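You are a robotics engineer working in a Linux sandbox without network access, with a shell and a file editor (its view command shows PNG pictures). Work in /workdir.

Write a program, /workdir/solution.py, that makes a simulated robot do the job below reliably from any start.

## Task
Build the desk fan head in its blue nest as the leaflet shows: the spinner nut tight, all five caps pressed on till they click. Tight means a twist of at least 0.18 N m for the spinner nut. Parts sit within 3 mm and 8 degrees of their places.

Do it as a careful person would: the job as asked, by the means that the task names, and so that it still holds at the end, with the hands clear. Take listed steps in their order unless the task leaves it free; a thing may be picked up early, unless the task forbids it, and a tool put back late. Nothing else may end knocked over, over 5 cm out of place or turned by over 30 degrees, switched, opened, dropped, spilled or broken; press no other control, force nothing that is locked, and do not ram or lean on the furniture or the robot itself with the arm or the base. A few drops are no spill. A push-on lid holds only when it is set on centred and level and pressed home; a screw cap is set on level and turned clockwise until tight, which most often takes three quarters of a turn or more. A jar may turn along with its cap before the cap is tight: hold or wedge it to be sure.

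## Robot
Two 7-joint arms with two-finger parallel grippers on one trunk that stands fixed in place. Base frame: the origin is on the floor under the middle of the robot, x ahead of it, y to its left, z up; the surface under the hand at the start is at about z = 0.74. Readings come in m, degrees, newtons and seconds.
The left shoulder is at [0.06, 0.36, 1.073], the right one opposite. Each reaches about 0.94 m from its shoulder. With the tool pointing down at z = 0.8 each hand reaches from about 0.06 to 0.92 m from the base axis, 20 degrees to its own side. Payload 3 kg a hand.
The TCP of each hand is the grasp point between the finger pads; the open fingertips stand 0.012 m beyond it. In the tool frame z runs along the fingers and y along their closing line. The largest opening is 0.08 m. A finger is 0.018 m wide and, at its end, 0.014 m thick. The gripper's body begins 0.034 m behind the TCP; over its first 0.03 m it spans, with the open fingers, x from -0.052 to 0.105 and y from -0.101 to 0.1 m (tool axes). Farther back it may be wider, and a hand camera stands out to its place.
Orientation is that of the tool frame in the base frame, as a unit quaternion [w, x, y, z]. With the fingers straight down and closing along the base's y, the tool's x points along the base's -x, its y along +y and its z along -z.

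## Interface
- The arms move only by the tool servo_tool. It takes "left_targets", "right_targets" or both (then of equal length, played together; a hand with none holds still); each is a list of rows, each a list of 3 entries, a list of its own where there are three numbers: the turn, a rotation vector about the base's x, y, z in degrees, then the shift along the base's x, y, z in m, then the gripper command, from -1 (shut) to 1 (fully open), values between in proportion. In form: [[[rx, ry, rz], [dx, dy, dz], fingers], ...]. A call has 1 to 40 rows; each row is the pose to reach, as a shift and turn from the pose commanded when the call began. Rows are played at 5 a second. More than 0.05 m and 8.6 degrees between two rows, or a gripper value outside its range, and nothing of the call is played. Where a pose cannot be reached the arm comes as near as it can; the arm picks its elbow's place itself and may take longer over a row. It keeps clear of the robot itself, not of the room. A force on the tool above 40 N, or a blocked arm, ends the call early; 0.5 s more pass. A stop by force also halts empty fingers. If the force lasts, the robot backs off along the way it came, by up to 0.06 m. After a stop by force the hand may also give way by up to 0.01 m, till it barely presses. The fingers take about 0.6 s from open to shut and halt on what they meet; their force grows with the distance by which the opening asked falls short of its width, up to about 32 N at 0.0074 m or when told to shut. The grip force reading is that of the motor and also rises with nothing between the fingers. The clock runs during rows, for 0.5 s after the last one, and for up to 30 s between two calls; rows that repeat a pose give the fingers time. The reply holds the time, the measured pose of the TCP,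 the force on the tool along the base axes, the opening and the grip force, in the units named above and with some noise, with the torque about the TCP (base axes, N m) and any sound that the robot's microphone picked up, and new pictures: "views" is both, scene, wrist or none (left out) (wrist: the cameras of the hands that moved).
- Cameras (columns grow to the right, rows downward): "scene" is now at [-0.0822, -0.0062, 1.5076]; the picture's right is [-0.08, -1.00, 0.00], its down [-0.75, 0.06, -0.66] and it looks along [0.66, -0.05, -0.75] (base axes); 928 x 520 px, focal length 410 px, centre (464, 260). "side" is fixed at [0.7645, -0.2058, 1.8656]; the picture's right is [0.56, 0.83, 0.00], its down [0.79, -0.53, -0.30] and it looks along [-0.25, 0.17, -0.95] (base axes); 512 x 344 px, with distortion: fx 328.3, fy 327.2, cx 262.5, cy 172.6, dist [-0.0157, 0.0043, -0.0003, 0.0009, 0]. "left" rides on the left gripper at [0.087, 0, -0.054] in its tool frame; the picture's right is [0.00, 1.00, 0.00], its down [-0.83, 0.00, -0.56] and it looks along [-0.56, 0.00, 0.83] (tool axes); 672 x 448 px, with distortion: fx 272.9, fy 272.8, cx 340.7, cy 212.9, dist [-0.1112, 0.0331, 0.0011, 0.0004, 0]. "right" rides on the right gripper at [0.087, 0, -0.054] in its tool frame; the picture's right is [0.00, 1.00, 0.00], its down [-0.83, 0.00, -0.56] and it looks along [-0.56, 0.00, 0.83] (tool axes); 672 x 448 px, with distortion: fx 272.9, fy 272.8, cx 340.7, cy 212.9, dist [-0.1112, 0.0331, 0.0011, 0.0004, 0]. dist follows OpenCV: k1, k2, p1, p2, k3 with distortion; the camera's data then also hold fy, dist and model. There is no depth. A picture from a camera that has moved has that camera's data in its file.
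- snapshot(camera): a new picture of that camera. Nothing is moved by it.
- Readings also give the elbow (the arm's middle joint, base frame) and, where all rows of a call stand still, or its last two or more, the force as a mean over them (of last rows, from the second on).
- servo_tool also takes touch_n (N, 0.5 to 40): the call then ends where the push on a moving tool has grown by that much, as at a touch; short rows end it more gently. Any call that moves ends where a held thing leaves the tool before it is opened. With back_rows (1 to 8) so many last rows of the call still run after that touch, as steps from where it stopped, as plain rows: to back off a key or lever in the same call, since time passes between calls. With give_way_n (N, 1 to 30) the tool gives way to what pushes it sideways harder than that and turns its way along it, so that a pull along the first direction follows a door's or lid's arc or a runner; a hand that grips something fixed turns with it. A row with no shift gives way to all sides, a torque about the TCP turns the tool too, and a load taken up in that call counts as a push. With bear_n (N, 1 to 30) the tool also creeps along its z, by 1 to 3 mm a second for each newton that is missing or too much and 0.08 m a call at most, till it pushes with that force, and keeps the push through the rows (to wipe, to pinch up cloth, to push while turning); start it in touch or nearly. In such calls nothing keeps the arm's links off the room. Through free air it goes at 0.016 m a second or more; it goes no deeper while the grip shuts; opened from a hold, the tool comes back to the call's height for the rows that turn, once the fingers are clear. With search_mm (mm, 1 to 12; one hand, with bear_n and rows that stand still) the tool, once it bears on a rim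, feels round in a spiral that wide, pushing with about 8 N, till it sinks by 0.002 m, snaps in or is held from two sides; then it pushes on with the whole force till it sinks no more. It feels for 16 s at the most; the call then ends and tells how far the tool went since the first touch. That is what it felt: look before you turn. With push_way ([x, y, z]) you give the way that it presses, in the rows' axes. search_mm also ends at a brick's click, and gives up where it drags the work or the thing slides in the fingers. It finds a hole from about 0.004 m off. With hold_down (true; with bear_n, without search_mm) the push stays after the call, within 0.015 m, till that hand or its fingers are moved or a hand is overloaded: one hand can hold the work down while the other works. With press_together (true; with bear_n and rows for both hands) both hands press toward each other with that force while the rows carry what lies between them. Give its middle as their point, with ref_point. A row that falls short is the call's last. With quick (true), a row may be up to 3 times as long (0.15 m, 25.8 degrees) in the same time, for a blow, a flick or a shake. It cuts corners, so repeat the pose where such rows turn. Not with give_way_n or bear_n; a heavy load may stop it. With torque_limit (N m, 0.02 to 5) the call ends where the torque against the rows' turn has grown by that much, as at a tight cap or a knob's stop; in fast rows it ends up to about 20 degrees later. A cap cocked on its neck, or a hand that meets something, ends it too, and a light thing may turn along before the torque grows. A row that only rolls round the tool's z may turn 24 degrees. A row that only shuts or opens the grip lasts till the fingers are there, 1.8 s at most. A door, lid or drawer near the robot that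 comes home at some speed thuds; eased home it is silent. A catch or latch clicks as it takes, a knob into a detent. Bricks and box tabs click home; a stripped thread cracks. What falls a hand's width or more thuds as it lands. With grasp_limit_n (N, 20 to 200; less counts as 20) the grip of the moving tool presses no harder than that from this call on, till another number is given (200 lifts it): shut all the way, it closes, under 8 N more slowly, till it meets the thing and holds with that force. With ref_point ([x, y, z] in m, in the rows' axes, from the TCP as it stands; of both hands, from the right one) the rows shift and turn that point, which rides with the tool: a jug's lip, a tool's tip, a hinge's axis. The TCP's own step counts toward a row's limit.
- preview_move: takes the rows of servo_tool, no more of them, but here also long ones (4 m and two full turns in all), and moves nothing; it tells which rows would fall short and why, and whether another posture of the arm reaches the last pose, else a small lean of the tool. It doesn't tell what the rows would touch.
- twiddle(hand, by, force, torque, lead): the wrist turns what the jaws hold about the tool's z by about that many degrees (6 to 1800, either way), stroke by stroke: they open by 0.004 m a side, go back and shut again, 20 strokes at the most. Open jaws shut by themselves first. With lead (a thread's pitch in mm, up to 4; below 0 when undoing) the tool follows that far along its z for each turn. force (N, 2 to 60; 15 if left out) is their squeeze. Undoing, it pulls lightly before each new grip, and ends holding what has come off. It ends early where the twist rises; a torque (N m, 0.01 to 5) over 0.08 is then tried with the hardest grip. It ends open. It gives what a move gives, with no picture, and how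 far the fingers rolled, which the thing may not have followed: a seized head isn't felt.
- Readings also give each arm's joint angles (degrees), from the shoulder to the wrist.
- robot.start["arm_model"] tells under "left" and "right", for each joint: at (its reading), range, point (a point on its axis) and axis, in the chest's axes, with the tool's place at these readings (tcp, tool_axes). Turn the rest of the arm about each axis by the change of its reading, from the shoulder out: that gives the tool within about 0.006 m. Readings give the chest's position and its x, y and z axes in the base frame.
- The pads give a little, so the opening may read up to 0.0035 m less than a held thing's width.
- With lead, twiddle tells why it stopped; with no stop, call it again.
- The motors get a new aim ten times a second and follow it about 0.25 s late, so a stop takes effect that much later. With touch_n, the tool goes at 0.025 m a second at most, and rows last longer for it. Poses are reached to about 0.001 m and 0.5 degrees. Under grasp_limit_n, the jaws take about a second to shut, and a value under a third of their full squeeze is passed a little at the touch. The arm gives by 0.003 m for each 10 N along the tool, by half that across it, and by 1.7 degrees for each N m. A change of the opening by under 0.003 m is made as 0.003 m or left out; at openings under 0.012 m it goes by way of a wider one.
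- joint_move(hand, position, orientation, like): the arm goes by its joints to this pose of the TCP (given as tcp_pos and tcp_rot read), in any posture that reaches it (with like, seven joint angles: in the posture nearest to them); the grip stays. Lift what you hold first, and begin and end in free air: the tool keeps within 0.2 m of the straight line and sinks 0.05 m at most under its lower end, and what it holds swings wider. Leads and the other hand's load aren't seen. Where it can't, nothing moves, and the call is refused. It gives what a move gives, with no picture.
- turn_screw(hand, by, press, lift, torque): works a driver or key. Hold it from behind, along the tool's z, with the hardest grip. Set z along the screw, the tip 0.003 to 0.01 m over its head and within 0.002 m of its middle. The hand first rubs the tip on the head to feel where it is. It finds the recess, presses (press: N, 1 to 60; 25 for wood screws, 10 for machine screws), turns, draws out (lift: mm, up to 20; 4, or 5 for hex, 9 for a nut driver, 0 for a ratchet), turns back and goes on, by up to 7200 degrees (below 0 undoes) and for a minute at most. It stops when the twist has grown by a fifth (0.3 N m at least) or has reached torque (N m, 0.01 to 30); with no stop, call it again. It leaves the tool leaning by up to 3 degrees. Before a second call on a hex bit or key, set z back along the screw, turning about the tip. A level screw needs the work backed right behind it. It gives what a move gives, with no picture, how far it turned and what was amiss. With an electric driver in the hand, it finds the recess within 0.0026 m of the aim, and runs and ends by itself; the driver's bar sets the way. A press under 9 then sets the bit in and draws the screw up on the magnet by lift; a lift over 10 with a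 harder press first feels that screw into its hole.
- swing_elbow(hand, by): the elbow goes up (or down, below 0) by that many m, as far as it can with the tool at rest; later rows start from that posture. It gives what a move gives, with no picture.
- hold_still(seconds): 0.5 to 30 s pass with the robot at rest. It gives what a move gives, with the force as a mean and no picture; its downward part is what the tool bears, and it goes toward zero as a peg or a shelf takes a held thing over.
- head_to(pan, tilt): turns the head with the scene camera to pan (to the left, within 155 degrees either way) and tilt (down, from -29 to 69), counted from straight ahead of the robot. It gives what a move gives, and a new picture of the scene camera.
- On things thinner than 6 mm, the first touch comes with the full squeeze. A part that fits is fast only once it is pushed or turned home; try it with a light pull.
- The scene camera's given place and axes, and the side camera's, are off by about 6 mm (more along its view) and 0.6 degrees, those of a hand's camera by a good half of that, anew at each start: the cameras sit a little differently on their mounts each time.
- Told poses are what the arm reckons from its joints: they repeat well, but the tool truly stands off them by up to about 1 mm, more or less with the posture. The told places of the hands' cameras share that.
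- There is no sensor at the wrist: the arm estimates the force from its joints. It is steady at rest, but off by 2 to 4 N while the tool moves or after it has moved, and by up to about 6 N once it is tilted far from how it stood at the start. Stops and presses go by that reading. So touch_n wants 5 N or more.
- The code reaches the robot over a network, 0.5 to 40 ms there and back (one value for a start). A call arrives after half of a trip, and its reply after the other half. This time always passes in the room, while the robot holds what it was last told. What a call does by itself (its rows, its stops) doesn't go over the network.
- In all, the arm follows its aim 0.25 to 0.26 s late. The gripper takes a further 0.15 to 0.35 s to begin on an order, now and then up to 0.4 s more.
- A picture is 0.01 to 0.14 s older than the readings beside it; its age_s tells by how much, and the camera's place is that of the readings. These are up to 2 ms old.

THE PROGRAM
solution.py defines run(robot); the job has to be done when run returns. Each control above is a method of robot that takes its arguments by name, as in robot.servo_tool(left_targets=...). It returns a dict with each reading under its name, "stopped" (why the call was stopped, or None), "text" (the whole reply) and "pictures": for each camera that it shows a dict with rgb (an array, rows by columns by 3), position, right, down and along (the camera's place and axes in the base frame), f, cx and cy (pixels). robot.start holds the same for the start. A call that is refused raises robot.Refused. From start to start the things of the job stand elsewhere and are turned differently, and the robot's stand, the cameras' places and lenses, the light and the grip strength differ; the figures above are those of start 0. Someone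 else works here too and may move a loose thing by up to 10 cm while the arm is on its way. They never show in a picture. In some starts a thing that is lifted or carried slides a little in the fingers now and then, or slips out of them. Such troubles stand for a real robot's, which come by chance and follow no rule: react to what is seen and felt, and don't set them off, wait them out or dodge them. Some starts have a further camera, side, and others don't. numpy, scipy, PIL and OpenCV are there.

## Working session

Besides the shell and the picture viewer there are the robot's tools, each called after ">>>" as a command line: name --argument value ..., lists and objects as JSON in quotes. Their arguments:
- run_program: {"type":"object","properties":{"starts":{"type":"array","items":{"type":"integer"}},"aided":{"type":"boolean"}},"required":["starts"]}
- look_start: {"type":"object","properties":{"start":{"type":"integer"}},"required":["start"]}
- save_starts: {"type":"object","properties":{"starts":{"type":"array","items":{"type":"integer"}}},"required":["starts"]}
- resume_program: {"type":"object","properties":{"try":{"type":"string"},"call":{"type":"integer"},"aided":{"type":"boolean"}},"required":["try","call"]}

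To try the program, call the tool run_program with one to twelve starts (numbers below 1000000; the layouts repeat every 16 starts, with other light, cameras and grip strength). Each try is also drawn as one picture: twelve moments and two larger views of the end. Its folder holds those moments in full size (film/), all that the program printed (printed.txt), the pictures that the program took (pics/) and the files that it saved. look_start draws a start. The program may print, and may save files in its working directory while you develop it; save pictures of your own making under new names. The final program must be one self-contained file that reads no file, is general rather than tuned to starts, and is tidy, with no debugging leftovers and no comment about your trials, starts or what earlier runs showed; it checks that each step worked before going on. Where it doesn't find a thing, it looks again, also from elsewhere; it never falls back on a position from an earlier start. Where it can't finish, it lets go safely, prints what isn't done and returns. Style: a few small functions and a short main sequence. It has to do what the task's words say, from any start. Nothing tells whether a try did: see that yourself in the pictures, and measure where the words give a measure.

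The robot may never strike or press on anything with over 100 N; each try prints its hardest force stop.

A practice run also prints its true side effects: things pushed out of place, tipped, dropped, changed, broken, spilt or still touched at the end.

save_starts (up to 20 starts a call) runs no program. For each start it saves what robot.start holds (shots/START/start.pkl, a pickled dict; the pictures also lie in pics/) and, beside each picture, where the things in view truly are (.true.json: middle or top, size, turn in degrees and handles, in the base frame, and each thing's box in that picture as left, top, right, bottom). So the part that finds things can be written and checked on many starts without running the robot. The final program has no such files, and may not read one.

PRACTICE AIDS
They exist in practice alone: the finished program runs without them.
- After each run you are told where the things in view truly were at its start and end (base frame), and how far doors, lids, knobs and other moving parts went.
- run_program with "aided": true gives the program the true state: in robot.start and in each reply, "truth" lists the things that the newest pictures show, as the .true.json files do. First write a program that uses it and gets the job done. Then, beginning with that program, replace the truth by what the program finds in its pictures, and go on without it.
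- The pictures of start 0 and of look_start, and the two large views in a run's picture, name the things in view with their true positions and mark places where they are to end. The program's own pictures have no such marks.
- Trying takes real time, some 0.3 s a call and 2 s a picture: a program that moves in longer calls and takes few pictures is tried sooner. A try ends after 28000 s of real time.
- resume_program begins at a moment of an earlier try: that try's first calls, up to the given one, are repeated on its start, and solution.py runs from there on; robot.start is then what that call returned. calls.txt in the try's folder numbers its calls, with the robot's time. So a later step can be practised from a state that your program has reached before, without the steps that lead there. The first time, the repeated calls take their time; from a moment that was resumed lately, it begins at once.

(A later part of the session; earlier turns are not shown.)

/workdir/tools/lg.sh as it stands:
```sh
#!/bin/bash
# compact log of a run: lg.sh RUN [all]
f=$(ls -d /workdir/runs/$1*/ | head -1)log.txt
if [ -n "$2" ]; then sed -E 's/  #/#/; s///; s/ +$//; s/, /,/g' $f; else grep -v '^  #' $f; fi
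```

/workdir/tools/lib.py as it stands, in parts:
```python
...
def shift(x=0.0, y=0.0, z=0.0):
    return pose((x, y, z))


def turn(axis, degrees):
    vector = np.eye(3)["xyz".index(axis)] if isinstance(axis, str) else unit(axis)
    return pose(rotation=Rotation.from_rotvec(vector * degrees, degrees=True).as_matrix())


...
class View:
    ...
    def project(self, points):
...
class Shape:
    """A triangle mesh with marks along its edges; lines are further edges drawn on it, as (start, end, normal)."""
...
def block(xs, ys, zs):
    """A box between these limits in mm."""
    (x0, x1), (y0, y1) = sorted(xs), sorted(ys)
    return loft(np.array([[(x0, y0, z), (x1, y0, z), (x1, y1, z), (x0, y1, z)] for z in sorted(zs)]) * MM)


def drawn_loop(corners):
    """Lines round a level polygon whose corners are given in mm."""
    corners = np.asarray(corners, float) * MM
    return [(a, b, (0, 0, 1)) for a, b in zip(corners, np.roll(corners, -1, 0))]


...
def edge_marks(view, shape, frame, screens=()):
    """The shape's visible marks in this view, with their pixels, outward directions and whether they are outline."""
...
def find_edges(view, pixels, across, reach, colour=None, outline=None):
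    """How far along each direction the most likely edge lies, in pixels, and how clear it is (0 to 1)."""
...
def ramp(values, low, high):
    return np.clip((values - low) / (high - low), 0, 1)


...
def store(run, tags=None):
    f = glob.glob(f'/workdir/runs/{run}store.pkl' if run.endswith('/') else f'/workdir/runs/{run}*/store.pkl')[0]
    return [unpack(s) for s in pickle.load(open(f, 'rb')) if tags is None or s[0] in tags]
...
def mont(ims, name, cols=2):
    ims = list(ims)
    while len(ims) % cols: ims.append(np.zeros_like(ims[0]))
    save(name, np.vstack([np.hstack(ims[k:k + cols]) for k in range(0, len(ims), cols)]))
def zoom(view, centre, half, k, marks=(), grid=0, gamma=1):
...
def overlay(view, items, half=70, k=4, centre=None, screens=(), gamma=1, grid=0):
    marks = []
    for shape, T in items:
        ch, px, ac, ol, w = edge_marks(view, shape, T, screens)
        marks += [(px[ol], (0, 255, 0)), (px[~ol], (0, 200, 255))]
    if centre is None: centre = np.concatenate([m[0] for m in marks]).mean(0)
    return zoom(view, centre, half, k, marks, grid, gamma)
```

```bash
cd /workdir && tools/lg.sh 025 | cut -c1-150; cd tools; python3 - <<'E'
from lib import *
S=store('025_start0/',['side']); ims=[]
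for _,v in S: ims.append(zoom(v,v.project(np.array([.605,-.07,.80])),(150,110),2.6,gamma=.7))
mont(ims,'a.png',2)
E
```

```text
mount left [ 85.78   0.81 -51.55] ypr [ 90.15   0.   -34.3 ] 0.8983207281732691
mount right [ 85.5    3.33 -53.98] ypr [ 89.92  -0.12 -34.3 ] 0.9646309915976221
locate back [605.86 -69.93 739.88] ypr [-0.11 -0.07  0.  ] 0.8
rest [-1.5 -1.2  1. ]
2 [605.6, -69.8, 840.7] [-0.4 -0.4 -2.1] [ 0.1  -0.06  0.02] 0.0076 
5 [605.5, -70.1, 843.5] [ 1.  -2.4 -2.3] [ 0.25  0.09 -0.12] 0.0076 
10 [605.9, -69.8, 848.5] [ 1.1 -0.6 -4. ] [ 0.06  0.05 -0.12] 0.0076 
20 [605.5, -70.5, 859.6] [-0.4 -2.4 -3.5] [ 0.18 -0.03 -0.12] 0.0076 
40 [605.7, -69.7, 880.0] [-0.7 -1.4 -4.5] [ 0.08 -0.11 -0.11] 0.0076 
70 [605.5, -70.4, 909.8] [ 1.3 -0.9 -2.3] [ 0.05  0.04 -0.03] 0.0076 
down [605.7, -70.2, 839.8] [ 0.8 -1.3 -1.3]
cpu 0.84485063
```

View /workdir/tmp/a.png

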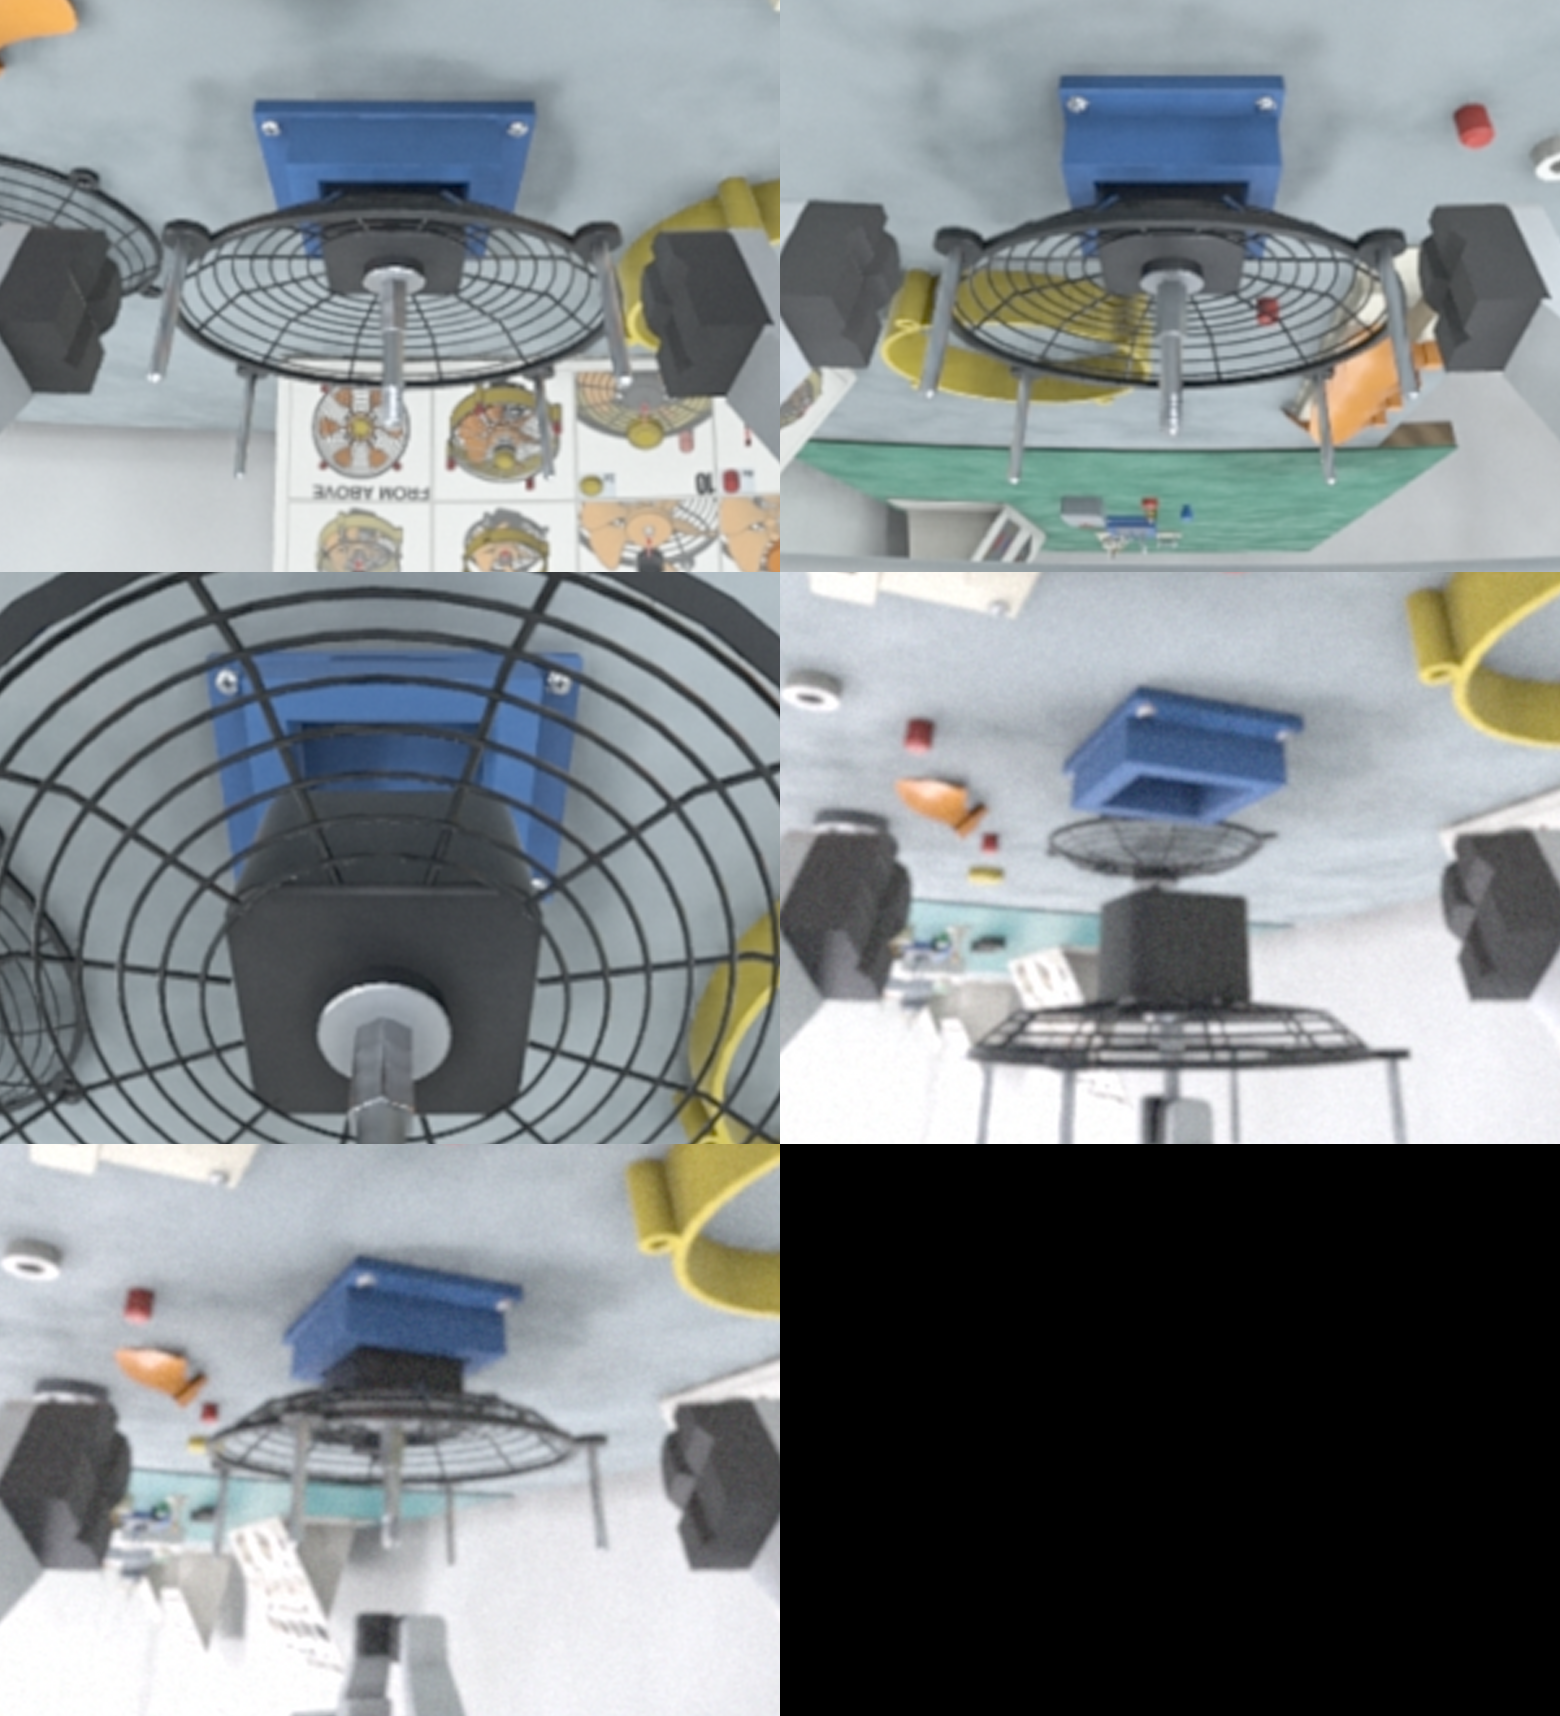

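```bash
cd /workdir/tools && cat > n1.py <<'E'
from lib import *
from scipy.optimize import minimize
S=[e[1] for e in store('025_start0/',['side'])]; B=shift(.60586,-.06993,.73988)@turn('z',-.11)
def blue(p): return ramp(p[...,2]/(p[...,0]+1),1.45,1.75)
def nest(p):
    a,b,h,c,d,H,e=p
    return Shape([block((-a,a),(-b,b),(0,h)),block((-c,c),(-d,d),(h,H))],drawn_loop([(-e,-e,H),(e,-e,H),(e,e,H),(-e,e,H)]),colour=None)
def motor(p): return Shape([block((-p[0],p[0]),(-p[0],p[0]),(p[1],p[2]))])
def ev(sh,items):
    t=0
    for v,F,scr in items:
        ch,px,ac,ol,w=edge_marks(v,sh,F,scr); off,cl=find_edges(v,px,ac,3); t+=(w*cl*np.exp(-off**2/2)).sum()/w.sum()
    return t
import itertools
p=np.array([48,60,6,42,42,28,28.]); items=[(S[k],B,()) for k in (0,1,3)]
for it in range(3):
    for i in range(7):
        c=[(ev(nest(np.r_[p[:i],p[i]+d,p[i+1:]]),items),d) for d in np.arange(-8,8.1,1)/(1+it*1.5) if p[i]+d>1]; p[i]+=max(c)[1]
    print(p,max(c)[0])
L=shift(z=.0698)@B; m=np.array([27,6,52.]); it2=[(S[3],L,()),(S[2],L,()),(S[0],B,())]
for it in range(3):
    for i in range(3):
        c=[(ev(motor(np.r_[m[:i],m[i]+d,m[i+1:]]),it2),d) for d in np.arange(-6,6.1,1)/(1+it*1.5)]; m[i]+=max(c)[1]
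    print(m,max(c)[0])
mont([overlay(S[k],[(nest(p),B),(motor(m),L if k>1 else B)],(90,70),4) for k in (0,1,2,3)],'a.png',2)
E
python3 n1.py
```

```text
[42. 55.  7. 41. 37. 29. 28.] 1.8351782045529852
[42.  55.4  6.6 41.  39.  29.4 28.4] 1.956906951757201
[41.75 55.4   6.6  40.75 39.75 29.4  28.4 ] 1.9713047914876043
[27.  8. 51.] 1.425739336128133
[27.4  8.8 51. ] 1.5297714639827664
[27.4   8.55 51.  ] 1.532445188037362
```

```bash
cd /workdir && ls -la . src exp tools && cat build.sh && cat src/00_head.py src/10_geometry.py src/20_arm.py
```

```text
.:
total 116
drwxr-xr-x 10 agent agent  4096 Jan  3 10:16 .
drwxr-xr-x 22 root  root   4096 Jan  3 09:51 ..
-rwxr-xr-x  1 agent agent   351 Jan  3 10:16 build.sh
drwxr-xr-x  2 agent agent  4096 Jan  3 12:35 exp
-rw-r--r--  1 agent agent     0 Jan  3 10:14 log.txt
drwxr-xr-x  2 agent agent  4096 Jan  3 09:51 pics
drwxr-xr-x 42 agent agent  4096 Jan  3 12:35 runs
drwxr-xr-x 18 agent agent  4096 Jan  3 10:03 shots
-rw-r--r--  1 agent agent 69828 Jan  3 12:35 solution.py
drwxr-xr-x  2 agent agent  4096 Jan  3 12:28 src
drwxr-xr-x  3 agent agent  4096 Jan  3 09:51 start0
drwxr-xr-x  2 agent agent  4096 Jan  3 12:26 tmp
drwxr-xr-x  2 agent agent  4096 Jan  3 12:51 tools

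exp:
total 68
drwxr-xr-x  2 agent agent 4096 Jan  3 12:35 .
drwxr-xr-x 10 agent agent 4096 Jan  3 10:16 ..
-rw-r--r--  1 agent agent 1440 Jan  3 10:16 calib.py
-rw-r--r--  1 agent agent 6681 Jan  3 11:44 common.py
-rw-r--r--  1 agent agent 2198 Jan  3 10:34 devlib.py
-rw-r--r--  1 agent agent 1888 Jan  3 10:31 e1.py
-rw-r--r--  1 agent agent  796 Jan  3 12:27 e10.py
-rw-r--r--  1 agent agent 1042 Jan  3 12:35 e11.py
-rw-r--r--  1 agent agent 1497 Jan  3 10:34 e2.py
-rw-r--r--  1 agent agent  902 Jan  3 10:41 e3.py
-rw-r--r--  1 agent agent 1361 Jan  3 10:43 e4.py
-rw-r--r--  1 agent agent 1286 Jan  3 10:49 e5.py
-rw-r--r--  1 agent agent 2995 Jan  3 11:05 e6.py
-rw-r--r--  1 agent agent  648 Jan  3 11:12 e7.py
-rw-r--r--  1 agent agent 2638 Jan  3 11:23 e8.py
-rw-r--r--  1 agent agent 2424 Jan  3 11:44 e9.py

src:
total 96
drwxr-xr-x  2 agent agent 4096 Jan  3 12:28 .
drwxr-xr-x 10 agent agent 4096 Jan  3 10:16 ..
-rw-r--r--  1 agent agent  376 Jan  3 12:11 00_head.py
-rw-r--r--  1 agent agent 2180 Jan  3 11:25 10_geometry.py
-rw-r--r--  1 agent agent 6541 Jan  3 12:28 20_arm.py
-rw-r--r--  1 agent agent 2232 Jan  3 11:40 30_view.py
-rw-r--r--  1 agent agent 5771 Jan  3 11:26 40_shapes.py
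-rw-r--r--  1 agent agent 4980 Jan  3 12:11 50_fit.py
-rw-r--r--  1 agent agent 3330 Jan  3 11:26 52_search.py
-rw-r--r--  1 agent agent 2429 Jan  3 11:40 55_calibrate.py
-rw-r--r--  1 agent agent 5208 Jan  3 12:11 60_parts.py
-rw-r--r--  1 agent agent 9305 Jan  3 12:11 70_find.py
-rw-r--r--  1 agent agent 7768 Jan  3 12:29 74_grips.py
-rw-r--r--  1 agent agent 8881 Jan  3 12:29 76_plan.py
-rw-r--r--  1 agent agent  906 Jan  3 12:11 78_bench.py

tools:
total 200
drwxr-xr-x  2 agent agent  4096 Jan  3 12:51 .
drwxr-xr-x 10 agent agent  4096 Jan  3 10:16 ..
-rw-r--r--  1 agent agent  1514 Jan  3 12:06 b1.py
-rw-r--r--  1 agent agent  4618 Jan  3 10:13 ba.py
-rw-r--r--  1 agent agent  3710 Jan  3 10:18 ba2.py
-rw-r--r--  1 agent agent  2700 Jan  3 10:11 base0.py
-rw-r--r--  1 agent agent  1913 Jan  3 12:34 far.py
-rw-r--r--  1 agent agent  2976 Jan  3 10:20 fingerfit.py
-rw-r--r--  1 agent agent  1197 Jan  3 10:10 geo.py
-rw-r--r--  1 agent agent  1022 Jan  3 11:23 h1.py
-rw-r--r--  1 agent agent   774 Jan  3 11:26 h2.py
-rw-r--r--  1 agent agent   824 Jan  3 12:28 h3.py
-rw-r--r--  1 agent agent  1009 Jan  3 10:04 layouts.py
-rwxr-xr-x  1 agent agent   194 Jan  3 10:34 lg.sh
-rw-r--r--  1 agent agent 62734 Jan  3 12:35 lib.py
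-rw-r--r--  1 agent agent  1295 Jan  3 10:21 m1.py
-rw-r--r--  1 agent agent  1725 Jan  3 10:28 m2.py
-rw-r--r--  1 agent agent  1431 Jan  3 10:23 m3.py
-rw-r--r--  1 agent agent  1317 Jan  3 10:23 m4.py
-rw-r--r--  1 agent agent  1345 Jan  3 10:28 m5.py
-rw-r--r--  1 agent agent   917 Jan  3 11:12 m6.py
-rw-r--r--  1 agent agent   487 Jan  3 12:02 m7.py
-rw-r--r--  1 agent agent  1455 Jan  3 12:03 map.py
-rw-r--r--  1 agent agent  1289 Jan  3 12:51 n1.py
-rw-r--r--  1 agent agent  2827 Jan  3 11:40 offline_tail.py
-rw-r--r--  1 agent agent  1046 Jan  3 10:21 olddata.py
-rw-r--r--  1 agent agent   939 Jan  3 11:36 p1.py
-rw-r--r--  1 agent agent  2277 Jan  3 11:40 p2.py
-rw-r--r--  1 agent agent  3751 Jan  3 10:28 pfit.py
-rw-r--r--  1 agent agent  2190 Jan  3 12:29 sym.py
-rwxr-xr-x  1 agent agent   161 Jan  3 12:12 symall.sh
-rw-r--r--  1 agent agent   222 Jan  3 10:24 t1.py
-rw-r--r--  1 agent agent   324 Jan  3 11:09 t2.py
-rw-r--r--  1 agent agent  1270 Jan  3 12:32 why.py
#!/bin/bash
# ./build.sh exp/name.py : development build ; ./build.sh : final build
cd /workdir
if [ -n "$1" ]; then cat src/*.py exp/devlib.py "$@" > solution.py; else cat src/*.py | grep -v '# dev$' > solution.py; fi
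cat src/*.py > tools/lib.py
cat tools/offline_tail.py >> tools/lib.py
python3 -c "import ast;ast.parse(open('solution.py').read())"
"""Builds the desk fan head in its nest. Lengths are in metres, angles in degrees, poses are 4 x 4 matrices."""
import itertools
from collections import namedtuple

import cv2
import numpy as np
from scipy.spatial import cKDTree
from scipy.spatial.transform import Rotation

MM = 0.001
TABLE = 0.74
TRAVEL = 0.99


class Failed(Exception):
    """A step did not work out."""


# ---------------------------------------------------------------- geometry

def pose(place=(0, 0, 0), rotation=np.eye(3)):
    result = np.eye(4)
    result[:3, :3], result[:3, 3] = rotation, place
    return result


def poses(places, twists):
    """Many poses from their places and rotation vectors in degrees."""
    result = np.tile(np.eye(4), (len(places), 1, 1))
    result[:, :3, :3], result[:, :3, 3] = Rotation.from_rotvec(twists, degrees=True).as_matrix(), places
    return result


def shift(x=0.0, y=0.0, z=0.0):
    return pose((x, y, z))


def turn(axis, degrees):
    vector = np.eye(3)["xyz".index(axis)] if isinstance(axis, str) else unit(axis)
    return pose(rotation=Rotation.from_rotvec(vector * degrees, degrees=True).as_matrix())


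def unit(vectors):
    return vectors / np.maximum(np.linalg.norm(vectors, axis=-1, keepdims=True), 1e-12)


def inverse(frame):
    return np.linalg.inv(frame)


def carry(frame, points):
    """Points taken along by a pose, or by each of many poses."""
    offset = frame[:3, 3] if frame.ndim == 2 else frame[:, None, :3, 3]
    return np.asarray(points) @ frame[..., :3, :3].swapaxes(-1, -2) + offset


def difference(start, end):
    """The shift and the turn (a rotation vector) that lead from one pose to another."""
    return end[:3, 3] - start[:3, 3], Rotation.from_matrix(end[:3, :3] @ start[:3, :3].T).as_rotvec(degrees=True)


def apart(start, end):
    return tuple(np.linalg.norm(part) for part in difference(start, end))


def between(start, end, share):
    step, twist = difference(start, end)
    return pose(start[:3, 3] + step * share, Rotation.from_rotvec(twist * share, degrees=True).as_matrix() @ start[:3, :3])


def heading(frame):
    return np.degrees(np.arctan2(frame[1, 0], frame[0, 0]))


def tilt(frame):
    return np.degrees(np.arccos(np.clip(frame[2, 2], -1, 1)))


def wrap(degrees, period=360):
    return (degrees + period / 2) % period - period / 2


def downward(yaw=0.0, lean=0.0, roll=0.0):
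    """The tool pointing down; at yaw 0 its camera is on the robot's side, and lean swings the fingers away from it."""
    return turn("z", yaw) @ turn("x", roll) @ turn("y", 180 - lean)


# ---------------------------------------------------------------- arms

class Kinematics:
    """Forward and inverse kinematics of one arm, for many poses at once."""
    REST = np.array([0, 25, 0, 100, 0, 60, -45.0])
    STIFF = np.array([0.2, 0.1, 1.0, 0.0, 0.6, 0.1, 0.0])

    def __init__(self, model, chest):
        self.zero, self.limits = np.array(model["at"]), np.array(model["range"])
        self.limits = self.limits + [6, -6]
        self.limits[3] = 38, 160
        self.points = carry(chest, model["point"])
        self.axes = unit(np.array(model["axis"])) @ chest[:3, :3].T
        self.tool = chest @ pose(model["tcp"], Rotation.from_matrix(np.array(model["tool_axes"]).T).as_matrix())
        self.shoulder = self.points[0]

    def forward(self, joints):
        """Tool poses, and each joint's place and axis."""
        joints = np.atleast_2d(joints)
        rotation, offset = np.tile(np.eye(3), (len(joints), 1, 1)), np.zeros((len(joints), 3))
        places, axes = [], []
        for point, axis, angles in zip(self.points, self.axes, np.radians(joints - self.zero).T):
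            places.append(rotation @ point + offset)
            axes.append(rotation @ axis)
            cross = np.cross(np.eye(3), axis)
            spin = np.eye(3) + np.sin(angles)[:, None, None] * cross + (1 - np.cos(angles))[:, None, None] * (cross @ cross)
            rotation = rotation @ spin
            offset = places[-1] - rotation @ point
        tools = np.tile(np.eye(4), (len(joints), 1, 1))
        tools[:, :3, :3], tools[:, :3, 3] = rotation @ self.tool[:3, :3], rotation @ self.tool[:3, 3] + offset
        return tools, np.stack(places, 1), np.stack(axes, 1)

    def errors(self, tools, targets):
        twist = Rotation.from_matrix(targets[:, :3, :3] @ tools[:, :3, :3].transpose(0, 2, 1)).as_rotvec()
        return np.c_[targets[:, :3, 3] - tools[:, :3, 3], 0.2 * twist]

    def seeds(self, targets):
        joints = np.tile(self.REST, (len(targets), 1))
        way = targets[:, :3, 3] - 0.2 * targets[:, :3, 2] - self.shoulder
        joints[:, 0] = np.degrees(np.arctan2(way[:, 1], way[:, 0])) * self.axes[0, 2]
        tools, _, axes = self.forward(joints)
        twist = Rotation.from_matrix(targets[:, :3, :3] @ tools[:, :3, :3].transpose(0, 2, 1)).as_rotvec(degrees=True)
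        joints[:, 6] += (twist * axes[:, 6]).sum(1)
        return joints

    def solve(self, targets, joints=None):
        """Joint angles for these tool poses, and whether each pose is reached."""
        targets = np.array(targets).reshape(-1, 4, 4)
        joints = self.seeds(targets) if joints is None else np.array(np.broadcast_to(joints, (len(targets), 7)))
        for step in range(40):
            tools, places, axes = self.forward(joints)
            jacobian = np.concatenate([np.cross(axes, tools[:, None, :3, 3] - places), 0.2 * axes], 2).transpose(0, 2, 1)
            inside = np.minimum(joints - self.limits[:, 0], self.limits[:, 1] - joints)
            ease = 0.15 * self.STIFF * (self.REST - joints) + np.sign(self.limits.mean(1) - joints) * np.maximum(15 - inside, 0) * 0.4
            ease = np.radians(ease) * (step < 28)
            wanted = self.errors(tools, targets) - np.einsum("nij,nj->ni", jacobian, ease)
            gain = np.linalg.solve(jacobian @ jacobian.transpose(0, 2, 1) + 2e-4 * np.eye(6), wanted[..., None])
            change = np.degrees(ease + (jacobian * gain).sum(1))
            change *= 20 / np.maximum(np.abs(change).max(1, keepdims=True), 20)
            joints = np.clip(joints + change, *self.limits.T)
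        return joints, np.linalg.norm(self.errors(self.forward(joints)[0], targets), axis=1) < 0.7 * MM

    def strain(self, joints):
        """How awkward postures are: 0 in the middle of the ranges, about 1 for each joint at its end."""
        inside = np.minimum(joints - self.limits[:, 0], self.limits[:, 1] - joints)
        return (np.clip(1 - inside / 25, 0, 1) ** 2).sum(-1) + (np.abs(joints[..., [2, 4]]).sum(-1) / 150) ** 2


class Arm:
    """One arm with its gripper and camera. tool is the measured pose, aim the commanded one."""

    def __init__(self, robot, side):
        self.robot, self.side, self.fingers = robot, side, 1.0
        start = robot.start
        self.chain = Kinematics(start["arm_model"][side], pose(start["chest position"], np.array(start["chest axes"]).T))
        self.read(start)
        self.told_mount = inverse(self.tool) @ camera_pose(start["pictures"][side])
        self.mount = self.told_mount

    def read(self, reply, aim=None):
        def get(name):
            return np.array(reply[f"{self.side}_{name}"])
        self.tool = pose(get("tcp_pos"), Rotation.from_quat(np.roll(get("tcp_rot"), -1)).as_matrix())
        self.joints, self.force, self.torque = get("joint angles"), get("force"), get("ft_torque")
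        self.width, self.reply = float(get("gripper_width")), reply
        self.aim = self.tool if aim is None or reply.get("stopped") else aim
        return not reply.get("stopped")

    def play(self, poses, **options):
        """Leads the tool through these poses in one call; tells whether it got to the end without a stop."""
        rows = [[twist.tolist(), step.tolist(), self.fingers] for step, twist in (difference(self.aim, p) for p in poses)]
        return self.read(self.robot.servo_tool(**{f"{self.side}_targets": rows}, **options), poses[-1])

    def line(self, target, speed=0.2, rest=0, **options):
        """Moves the tool along a straight line."""
        length, angle = apart(self.aim, target)
        count = int(np.clip(np.ceil(max(length * 5 / speed, angle / 8)), 1, 40 - rest))
        return self.play([between(self.aim, target, k / count) for k in range(1, count + 1)] + [target] * rest, **options)

    def open(self, width, rest=3):
        self.fingers = float(np.clip(width / 0.04 - 1, -1, 1))
        self.play([self.aim] * rest)

    def swing(self, target, joints):
        """Goes by the joints, through free air."""
        quaternion = np.roll(Rotation.from_matrix(target[:3, :3]).as_quat(), 1)
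        return self.read(self.robot.joint_move(hand=self.side, position=target[:3, 3].tolist(), orientation=quaternion.tolist(),
                                               like=[float(angle) for angle in joints]), target)

    def look(self):
        picture = self.robot.snapshot(camera=self.side)["pictures"][self.side]
        self.tool = camera_pose(picture) @ inverse(self.told_mount)
        return View(picture, self.tool @ self.mount, self.tool, self.width)
```

```bash
cd /workdir && cat src/30_view.py src/40_shapes.py src/50_fit.py
```

```text
# ---------------------------------------------------------------- pictures

def camera_pose(picture):
    axes = np.array([picture["right"], picture["down"], picture["along"]]).T
    return pose(picture["position"], Rotation.from_matrix(axes).as_matrix())


class View:
    """A picture of a hand's camera with the poses of camera and tool; screens are the shapes that block its sight."""

    def __init__(self, picture, camera, tool, width):
        self.rgb = np.asarray(picture["rgb"], np.float32)
        self.camera, self.tool, self.width = camera, tool, width
        self.screens = [(finger_shape(width), tool)]
        self.focal = np.array([picture["f"], picture.get("fy", picture["f"])])
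        self.centre = np.array([picture["cx"], picture["cy"]]) - 0.5
        self.lens = np.array(picture.get("dist", np.zeros(5)), float)

    def project(self, points):
        local = (np.asarray(points) - self.camera[:3, 3]) @ self.camera[:3, :3]
        x, y = np.moveaxis(np.clip(local[..., :2] / np.maximum(local[..., 2:], 1e-3), -4, 4), -1, 0)
        k1, k2, p1, p2, k3 = self.lens
        r2 = x * x + y * y
        gain = 1 + r2 * (k1 + r2 * (k2 + r2 * k3))
        bent = [x * gain + 2 * p1 * x * y + p2 * (r2 + 2 * x * x), y * gain + p1 * (r2 + 2 * y * y) + 2 * p2 * x * y]
        return np.stack(bent, -1) * self.focal + self.centre

    def rays(self, pixels):
        scaled = ((np.asarray(pixels, float) - self.centre) / self.focal).reshape(-1, 1, 2)
        flat = cv2.undistortPointsIter(scaled, np.eye(3), self.lens, None, None, (3, 30, 1e-9)).reshape(-1, 2)
        return unit(np.c_[flat, np.ones(len(flat))]) @ self.camera[:3, :3].T

    def on_level(self, pixels, height):
        rays, eye = self.rays(pixels), self.camera[:3, 3]
        return eye + rays * (height - eye[2]) / np.minimum(rays[:, 2:], -1e-3)

    def inside(self, pixels, margin=0):
        return ((pixels >= margin) & (pixels <= np.array(self.rgb.shape[1::-1]) - 1 - margin)).all(-1)


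def sample(image, pixels):
    """The image at these (rows, columns, 2) positions, interpolated."""
    grid = np.asarray(pixels, np.float32)
    return cv2.remap(image, grid[..., 0], grid[..., 1], cv2.INTER_LINEAR, borderMode=cv2.BORDER_REPLICATE)


# ---------------------------------------------------------------- shapes

class Shape:
    """A triangle mesh with marks along its edges; lines are further edges drawn on it, as (start, end, normal)."""

    def __init__(self, pieces, lines=(), colour=None, spacing=1.5 * MM):
        self.pieces, self.colour = pieces, colour
        self.triangles = np.concatenate([vertices[faces] for vertices, faces in pieces]) if pieces else np.zeros((0, 3, 3))
        edges = [edges_of(*piece) for piece in pieces] + [np.array([[a, b, n, n]], float) for a, b, n in lines]
        edges = np.concatenate(edges)
        drawn = np.arange(len(edges)) >= len(edges) - len(lines)
        lengths = np.linalg.norm(edges[:, 1] - edges[:, 0], axis=1)
        counts = np.maximum(np.round(lengths / spacing), 1).astype(int)
        owner = np.repeat(np.arange(len(edges)), counts)
        share = (np.concatenate([np.arange(count) for count in counts]) + 0.5) / counts[owner]
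        start, end, self.side_a, self.side_b = edges[owner].transpose(1, 0, 2)
        self.marks, self.tangents = start + (end - start) * share[:, None], unit(end - start)
        self.weights = np.minimum(lengths / counts / spacing, 1)[owner]
        self.sharp = ((self.side_a * self.side_b).sum(1) < 0.8) | drawn[owner]

    def scatter(self, spacing):
        """Points spread evenly over the surface."""
        first, second, third = self.triangles.transpose(1, 0, 2)
        total = np.cumsum(np.linalg.norm(np.cross(second - first, third - first), axis=1) / 2)
        index = np.arange(int(total[-1] / spacing ** 2 * 8))
        owner = np.searchsorted(total, (index + 0.5) / len(index) * total[-1])
        depth, side = np.sqrt(index * 0.7548777 % 1)[:, None], (index * 0.5698403 % 1)[:, None]
        points = first[owner] * (1 - depth) + (second[owner] * (1 - side) + third[owner] * side) * depth
        cells = np.unique(np.floor(points / spacing), axis=0, return_inverse=True)[1].ravel()
        return np.stack([np.bincount(cells, axis) / np.bincount(cells) for axis in points.T], 1)

    def depths(self, eye, rays):
        """How many of their own lengths the rays run before they meet the shape."""
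        corners = self.triangles - eye
        normals = np.cross(corners[:, 1] - corners[:, 0], corners[:, 2] - corners[:, 0])
        offsets = (normals * corners[:, 0]).sum(1)
        corners, normals, offsets = corners[offsets < 0], normals[offsets < 0], offsets[offsets < 0]
        nearness = rays @ (normals / offsets[:, None]).T
        for k in range(3):
            nearness *= rays @ np.cross(corners[:, k], corners[:, k - 1]).T >= 0
        return 1 / nearness.max(1, initial=1e-9)

    def hides(self, eye, points):
        return self.depths(eye, points - eye) < 0.998

    def visible(self, eye):
        """The marks that show as edges from the eye, and which of them are on the outline."""
        facing_a, facing_b = (((eye - self.marks) * side).sum(1) > 0 for side in (self.side_a, self.side_b))
        outline = facing_a != facing_b
        chosen = np.flatnonzero(outline | (self.sharp & facing_a))
        lifted = self.marks[chosen] + unit(self.side_a + self.side_b)[chosen] * 0.1 * MM
        chosen = chosen[~self.hides(eye, lifted)]
        return chosen, outline[chosen]


def edges_of(vertices, faces):
    """Rows of start, end and the two faces' normals for all edges of a closed mesh that are not flat."""
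    corners = vertices[faces]
    normals = np.cross(corners[:, 1] - corners[:, 0], corners[:, 2] - corners[:, 0])
    owners = {(face[k - 1], face[k]): i for i, face in enumerate(faces.tolist()) for k in range(3)}
    a, b, first, second = np.array([(a, b, i, owners[b, a]) for (a, b), i in owners.items() if a < b and (b, a) in owners]).T
    edges = np.stack([vertices[a], vertices[b], unit(normals[first]), unit(normals[second])], 1)
    return edges[(edges[:, 2] * edges[:, 3]).sum(1) < 1 - 1e-7]


def loft(rings, closed=False):
    """A solid through rings of points that run anticlockwise round the way from the first ring to the last."""
    rings = np.asarray(rings, float)
    count, size = rings.shape[:2]
    index = np.arange(count * size).reshape(count, size)
    lower, upper = (index, np.roll(index, -1, 0)) if closed else (index[:-1], index[1:])
    faces = [np.stack([lower, np.roll(lower, -1, 1), np.roll(upper, -1, 1)], -1), np.stack([lower, np.roll(upper, -1, 1), upper], -1)]
    if not closed:
        strip = np.array([(k, k + 1, size - 1 - k) for k in range(size // 2 - (size % 2 == 0))]
                         + [(k + 1, size - 2 - k, size - 1 - k) for k in range(size // 2 - 1)])
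        faces += [index[0][strip[:, ::-1]], index[-1][strip]]
    return rings.reshape(-1, 3), np.concatenate([part.reshape(-1, 3) for part in faces])


def circle(radius, height, count, centre=(0, 0), phase=0.0):
    angles = np.radians(phase + np.arange(count) * 360 / count)
    return np.c_[centre[0] + radius * np.cos(angles), centre[1] + radius * np.sin(angles), np.full(count, height)]


def lathe(profile, count=32, centre=(0, 0), hollow=False, phase=0.0):
    """A turned solid from (radius, height) pairs in mm, rising on the outside and, if hollow, falling on the inside."""
    return loft([circle(radius, height, count, centre, phase) * MM for radius, height in profile], hollow)


def block(xs, ys, zs):
    """A box between these limits in mm."""
    (x0, x1), (y0, y1) = sorted(xs), sorted(ys)
    return loft(np.array([[(x0, y0, z), (x1, y0, z), (x1, y1, z), (x0, y1, z)] for z in sorted(zs)]) * MM)


def drawn_loop(corners):
    """Lines round a level polygon whose corners are given in mm."""
    corners = np.asarray(corners, float) * MM
    return [(a, b, (0, 0, 1)) for a, b in zip(corners, np.roll(corners, -1, 0))]


# ---------------------------------------------------------------- fitting shapes to pictures

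def edge_marks(view, shape, frame, screens=()):
    """The shape's visible marks in this view, with their pixels, outward directions and whether they are outline."""
    eye = view.camera[:3, 3]
    chosen, outline = shape.visible(carry(inverse(frame), eye))
    points = carry(frame, shape.marks[chosen])
    pixels = view.project(points)
    free = view.inside(pixels, 4)
    for screen, place in screens:
        free[free] = ~screen.hides(carry(inverse(place), eye), carry(inverse(place), points[free]))
    chosen, outline, points, pixels = chosen[free], outline[free], points[free], pixels[free]
    along = view.project(points + shape.tangents[chosen] @ frame[:3, :3].T * 0.1 * MM) - pixels
    outward = view.project(points + (shape.side_a + shape.side_b)[chosen] @ frame[:3, :3].T * 0.1 * MM) - pixels
    across = unit(along)[:, ::-1] * [1, -1]
    across *= np.where((across * outward).sum(1, keepdims=True) < 0, -1, 1)
    scale = np.linalg.norm(along, axis=1) * np.linalg.norm(points - eye, axis=1) / (0.1 * MM * view.focal[0])
    return chosen, pixels, across, outline, shape.weights[chosen] * np.minimum(scale, 1)


def find_edges(view, pixels, across, reach, colour=None, outline=None):
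    """How far along each direction the most likely edge lies, in pixels, and how clear it is (0 to 1)."""
    steps = np.arange(-reach - 2.5, reach + 2.6, 0.5)
    line = pixels[:, None] + across[:, None] * steps[:, None]
    sideways = across[:, None, ::-1] * [1, -1]
    colours = sum(sample(view.rgb, line + k * sideways) for k in (-1, 0, 1)) / 3
    slope = np.linalg.norm(colours[:, 3:] - colours[:, :-3], axis=2)
    slope = (slope[:, 1:] + slope[:, :-1]) / 2
    before, middle, after = slope[:, 1:-3], slope[:, 2:-2], slope[:, 3:-1]
    offsets = steps[4:-4] + 0.25 * (after - before) / np.maximum(2 * middle - before - after, 1e-6)
    clear = np.where((middle >= before) & (middle > after), np.clip((middle - 5) / 20, 0, 1) * (1 + middle / 150), 0)
    if colour:
        own = colour(colours)
        clear *= np.where(outline[:, None], 0.15 + 0.85 * np.clip(own[:, :-8] - own[:, 8:], 0, 1), 0.1 + 0.6 * own[:, :-8] * own[:, 8:])
    best = (clear * np.exp(-0.5 * (steps[4:-4] / (0.7 * reach)) ** 2)).argmax(1)
    rows = np.arange(len(best))
    return np.clip(offsets[rows, best], -reach - 1, reach + 1), np.minimum(clear[rows, best], 1)


def nudge(change):
    return pose(change[:3], Rotation.from_rotvec(change[3:]).as_matrix())


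def fit(sightings, guess, freedom, reaches=(6, 4, 3, 2, 2), pivot=None):
    """Refines a pose until the shape's edges lie on those in the pictures.

    sightings are (view, shape, screens) triples; freedom tells how far the guess may be off along (mm) and about (degrees)
    its own axes or those of the pivot. Returns the pose and the share of the outline that the pictures confirm.
    """
    spread = np.maximum(np.r_[np.array(freedom[:3]) * MM, np.radians(freedom[3:])], 1e-7)
    pivot = guess if pivot is None else pivot
    change, agreement, local = np.zeros(6), 0.0, inverse(pivot) @ guess
    for reach in reaches:
        found = []
        for view, shape, screens in sightings:
            chosen, pixels, across, outline, weights = edge_marks(view, shape, pivot @ nudge(change) @ local, screens)
            if len(chosen):
                offsets, clear = find_edges(view, pixels, across, reach, shape.colour, outline)
                found.append((view, shape.marks[chosen], pixels + across * offsets[:, None], across, weights, clear, outline))
        if not found:
            return guess, 0.0
        weights, clear, outline = (np.concatenate([entry[k] for entry in found]) for k in (4, 5, 6))

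        def misses(trial):
            frame = pivot @ nudge(trial) @ local
            return np.concatenate([((view.project(carry(frame, marks)) - seen) * across).sum(1) for view, marks, seen, across, *_ in found])

        miss = misses(change)
        slopes = np.stack([(misses(change + step) - miss) / 1e-6 for step in np.eye(6) * 1e-6], 1)
        step = np.zeros(6)
        for tolerance in reach * np.array([1, 0.5, 0.3, 0.3]):
            trust = weights * clear / (1 + ((miss + slopes @ step) / tolerance) ** 2) ** 2 / (0.5 * reach) ** 2
            step = -np.linalg.solve(slopes.T @ (slopes * trust[:, None]) + np.diag(spread ** -2),
                                    slopes.T @ (trust * miss) + change / spread ** 2)
        change += step
        counted = weights * np.where(outline, 1, 0.3)
        agreement = (counted * (np.abs(miss + slopes @ step) < 0.9) * (clear > 0.2)).sum() / max(counted.sum(), 1e-9)
    return pivot @ nudge(change) @ local, agreement


def locate(views, shape, guess, freedom, screens=(), **options):
    """fit for one shape in views of the hands' cameras."""
    return fit([(view, shape, [*view.screens, *screens]) for view in views], guess, freedom, **options)
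```

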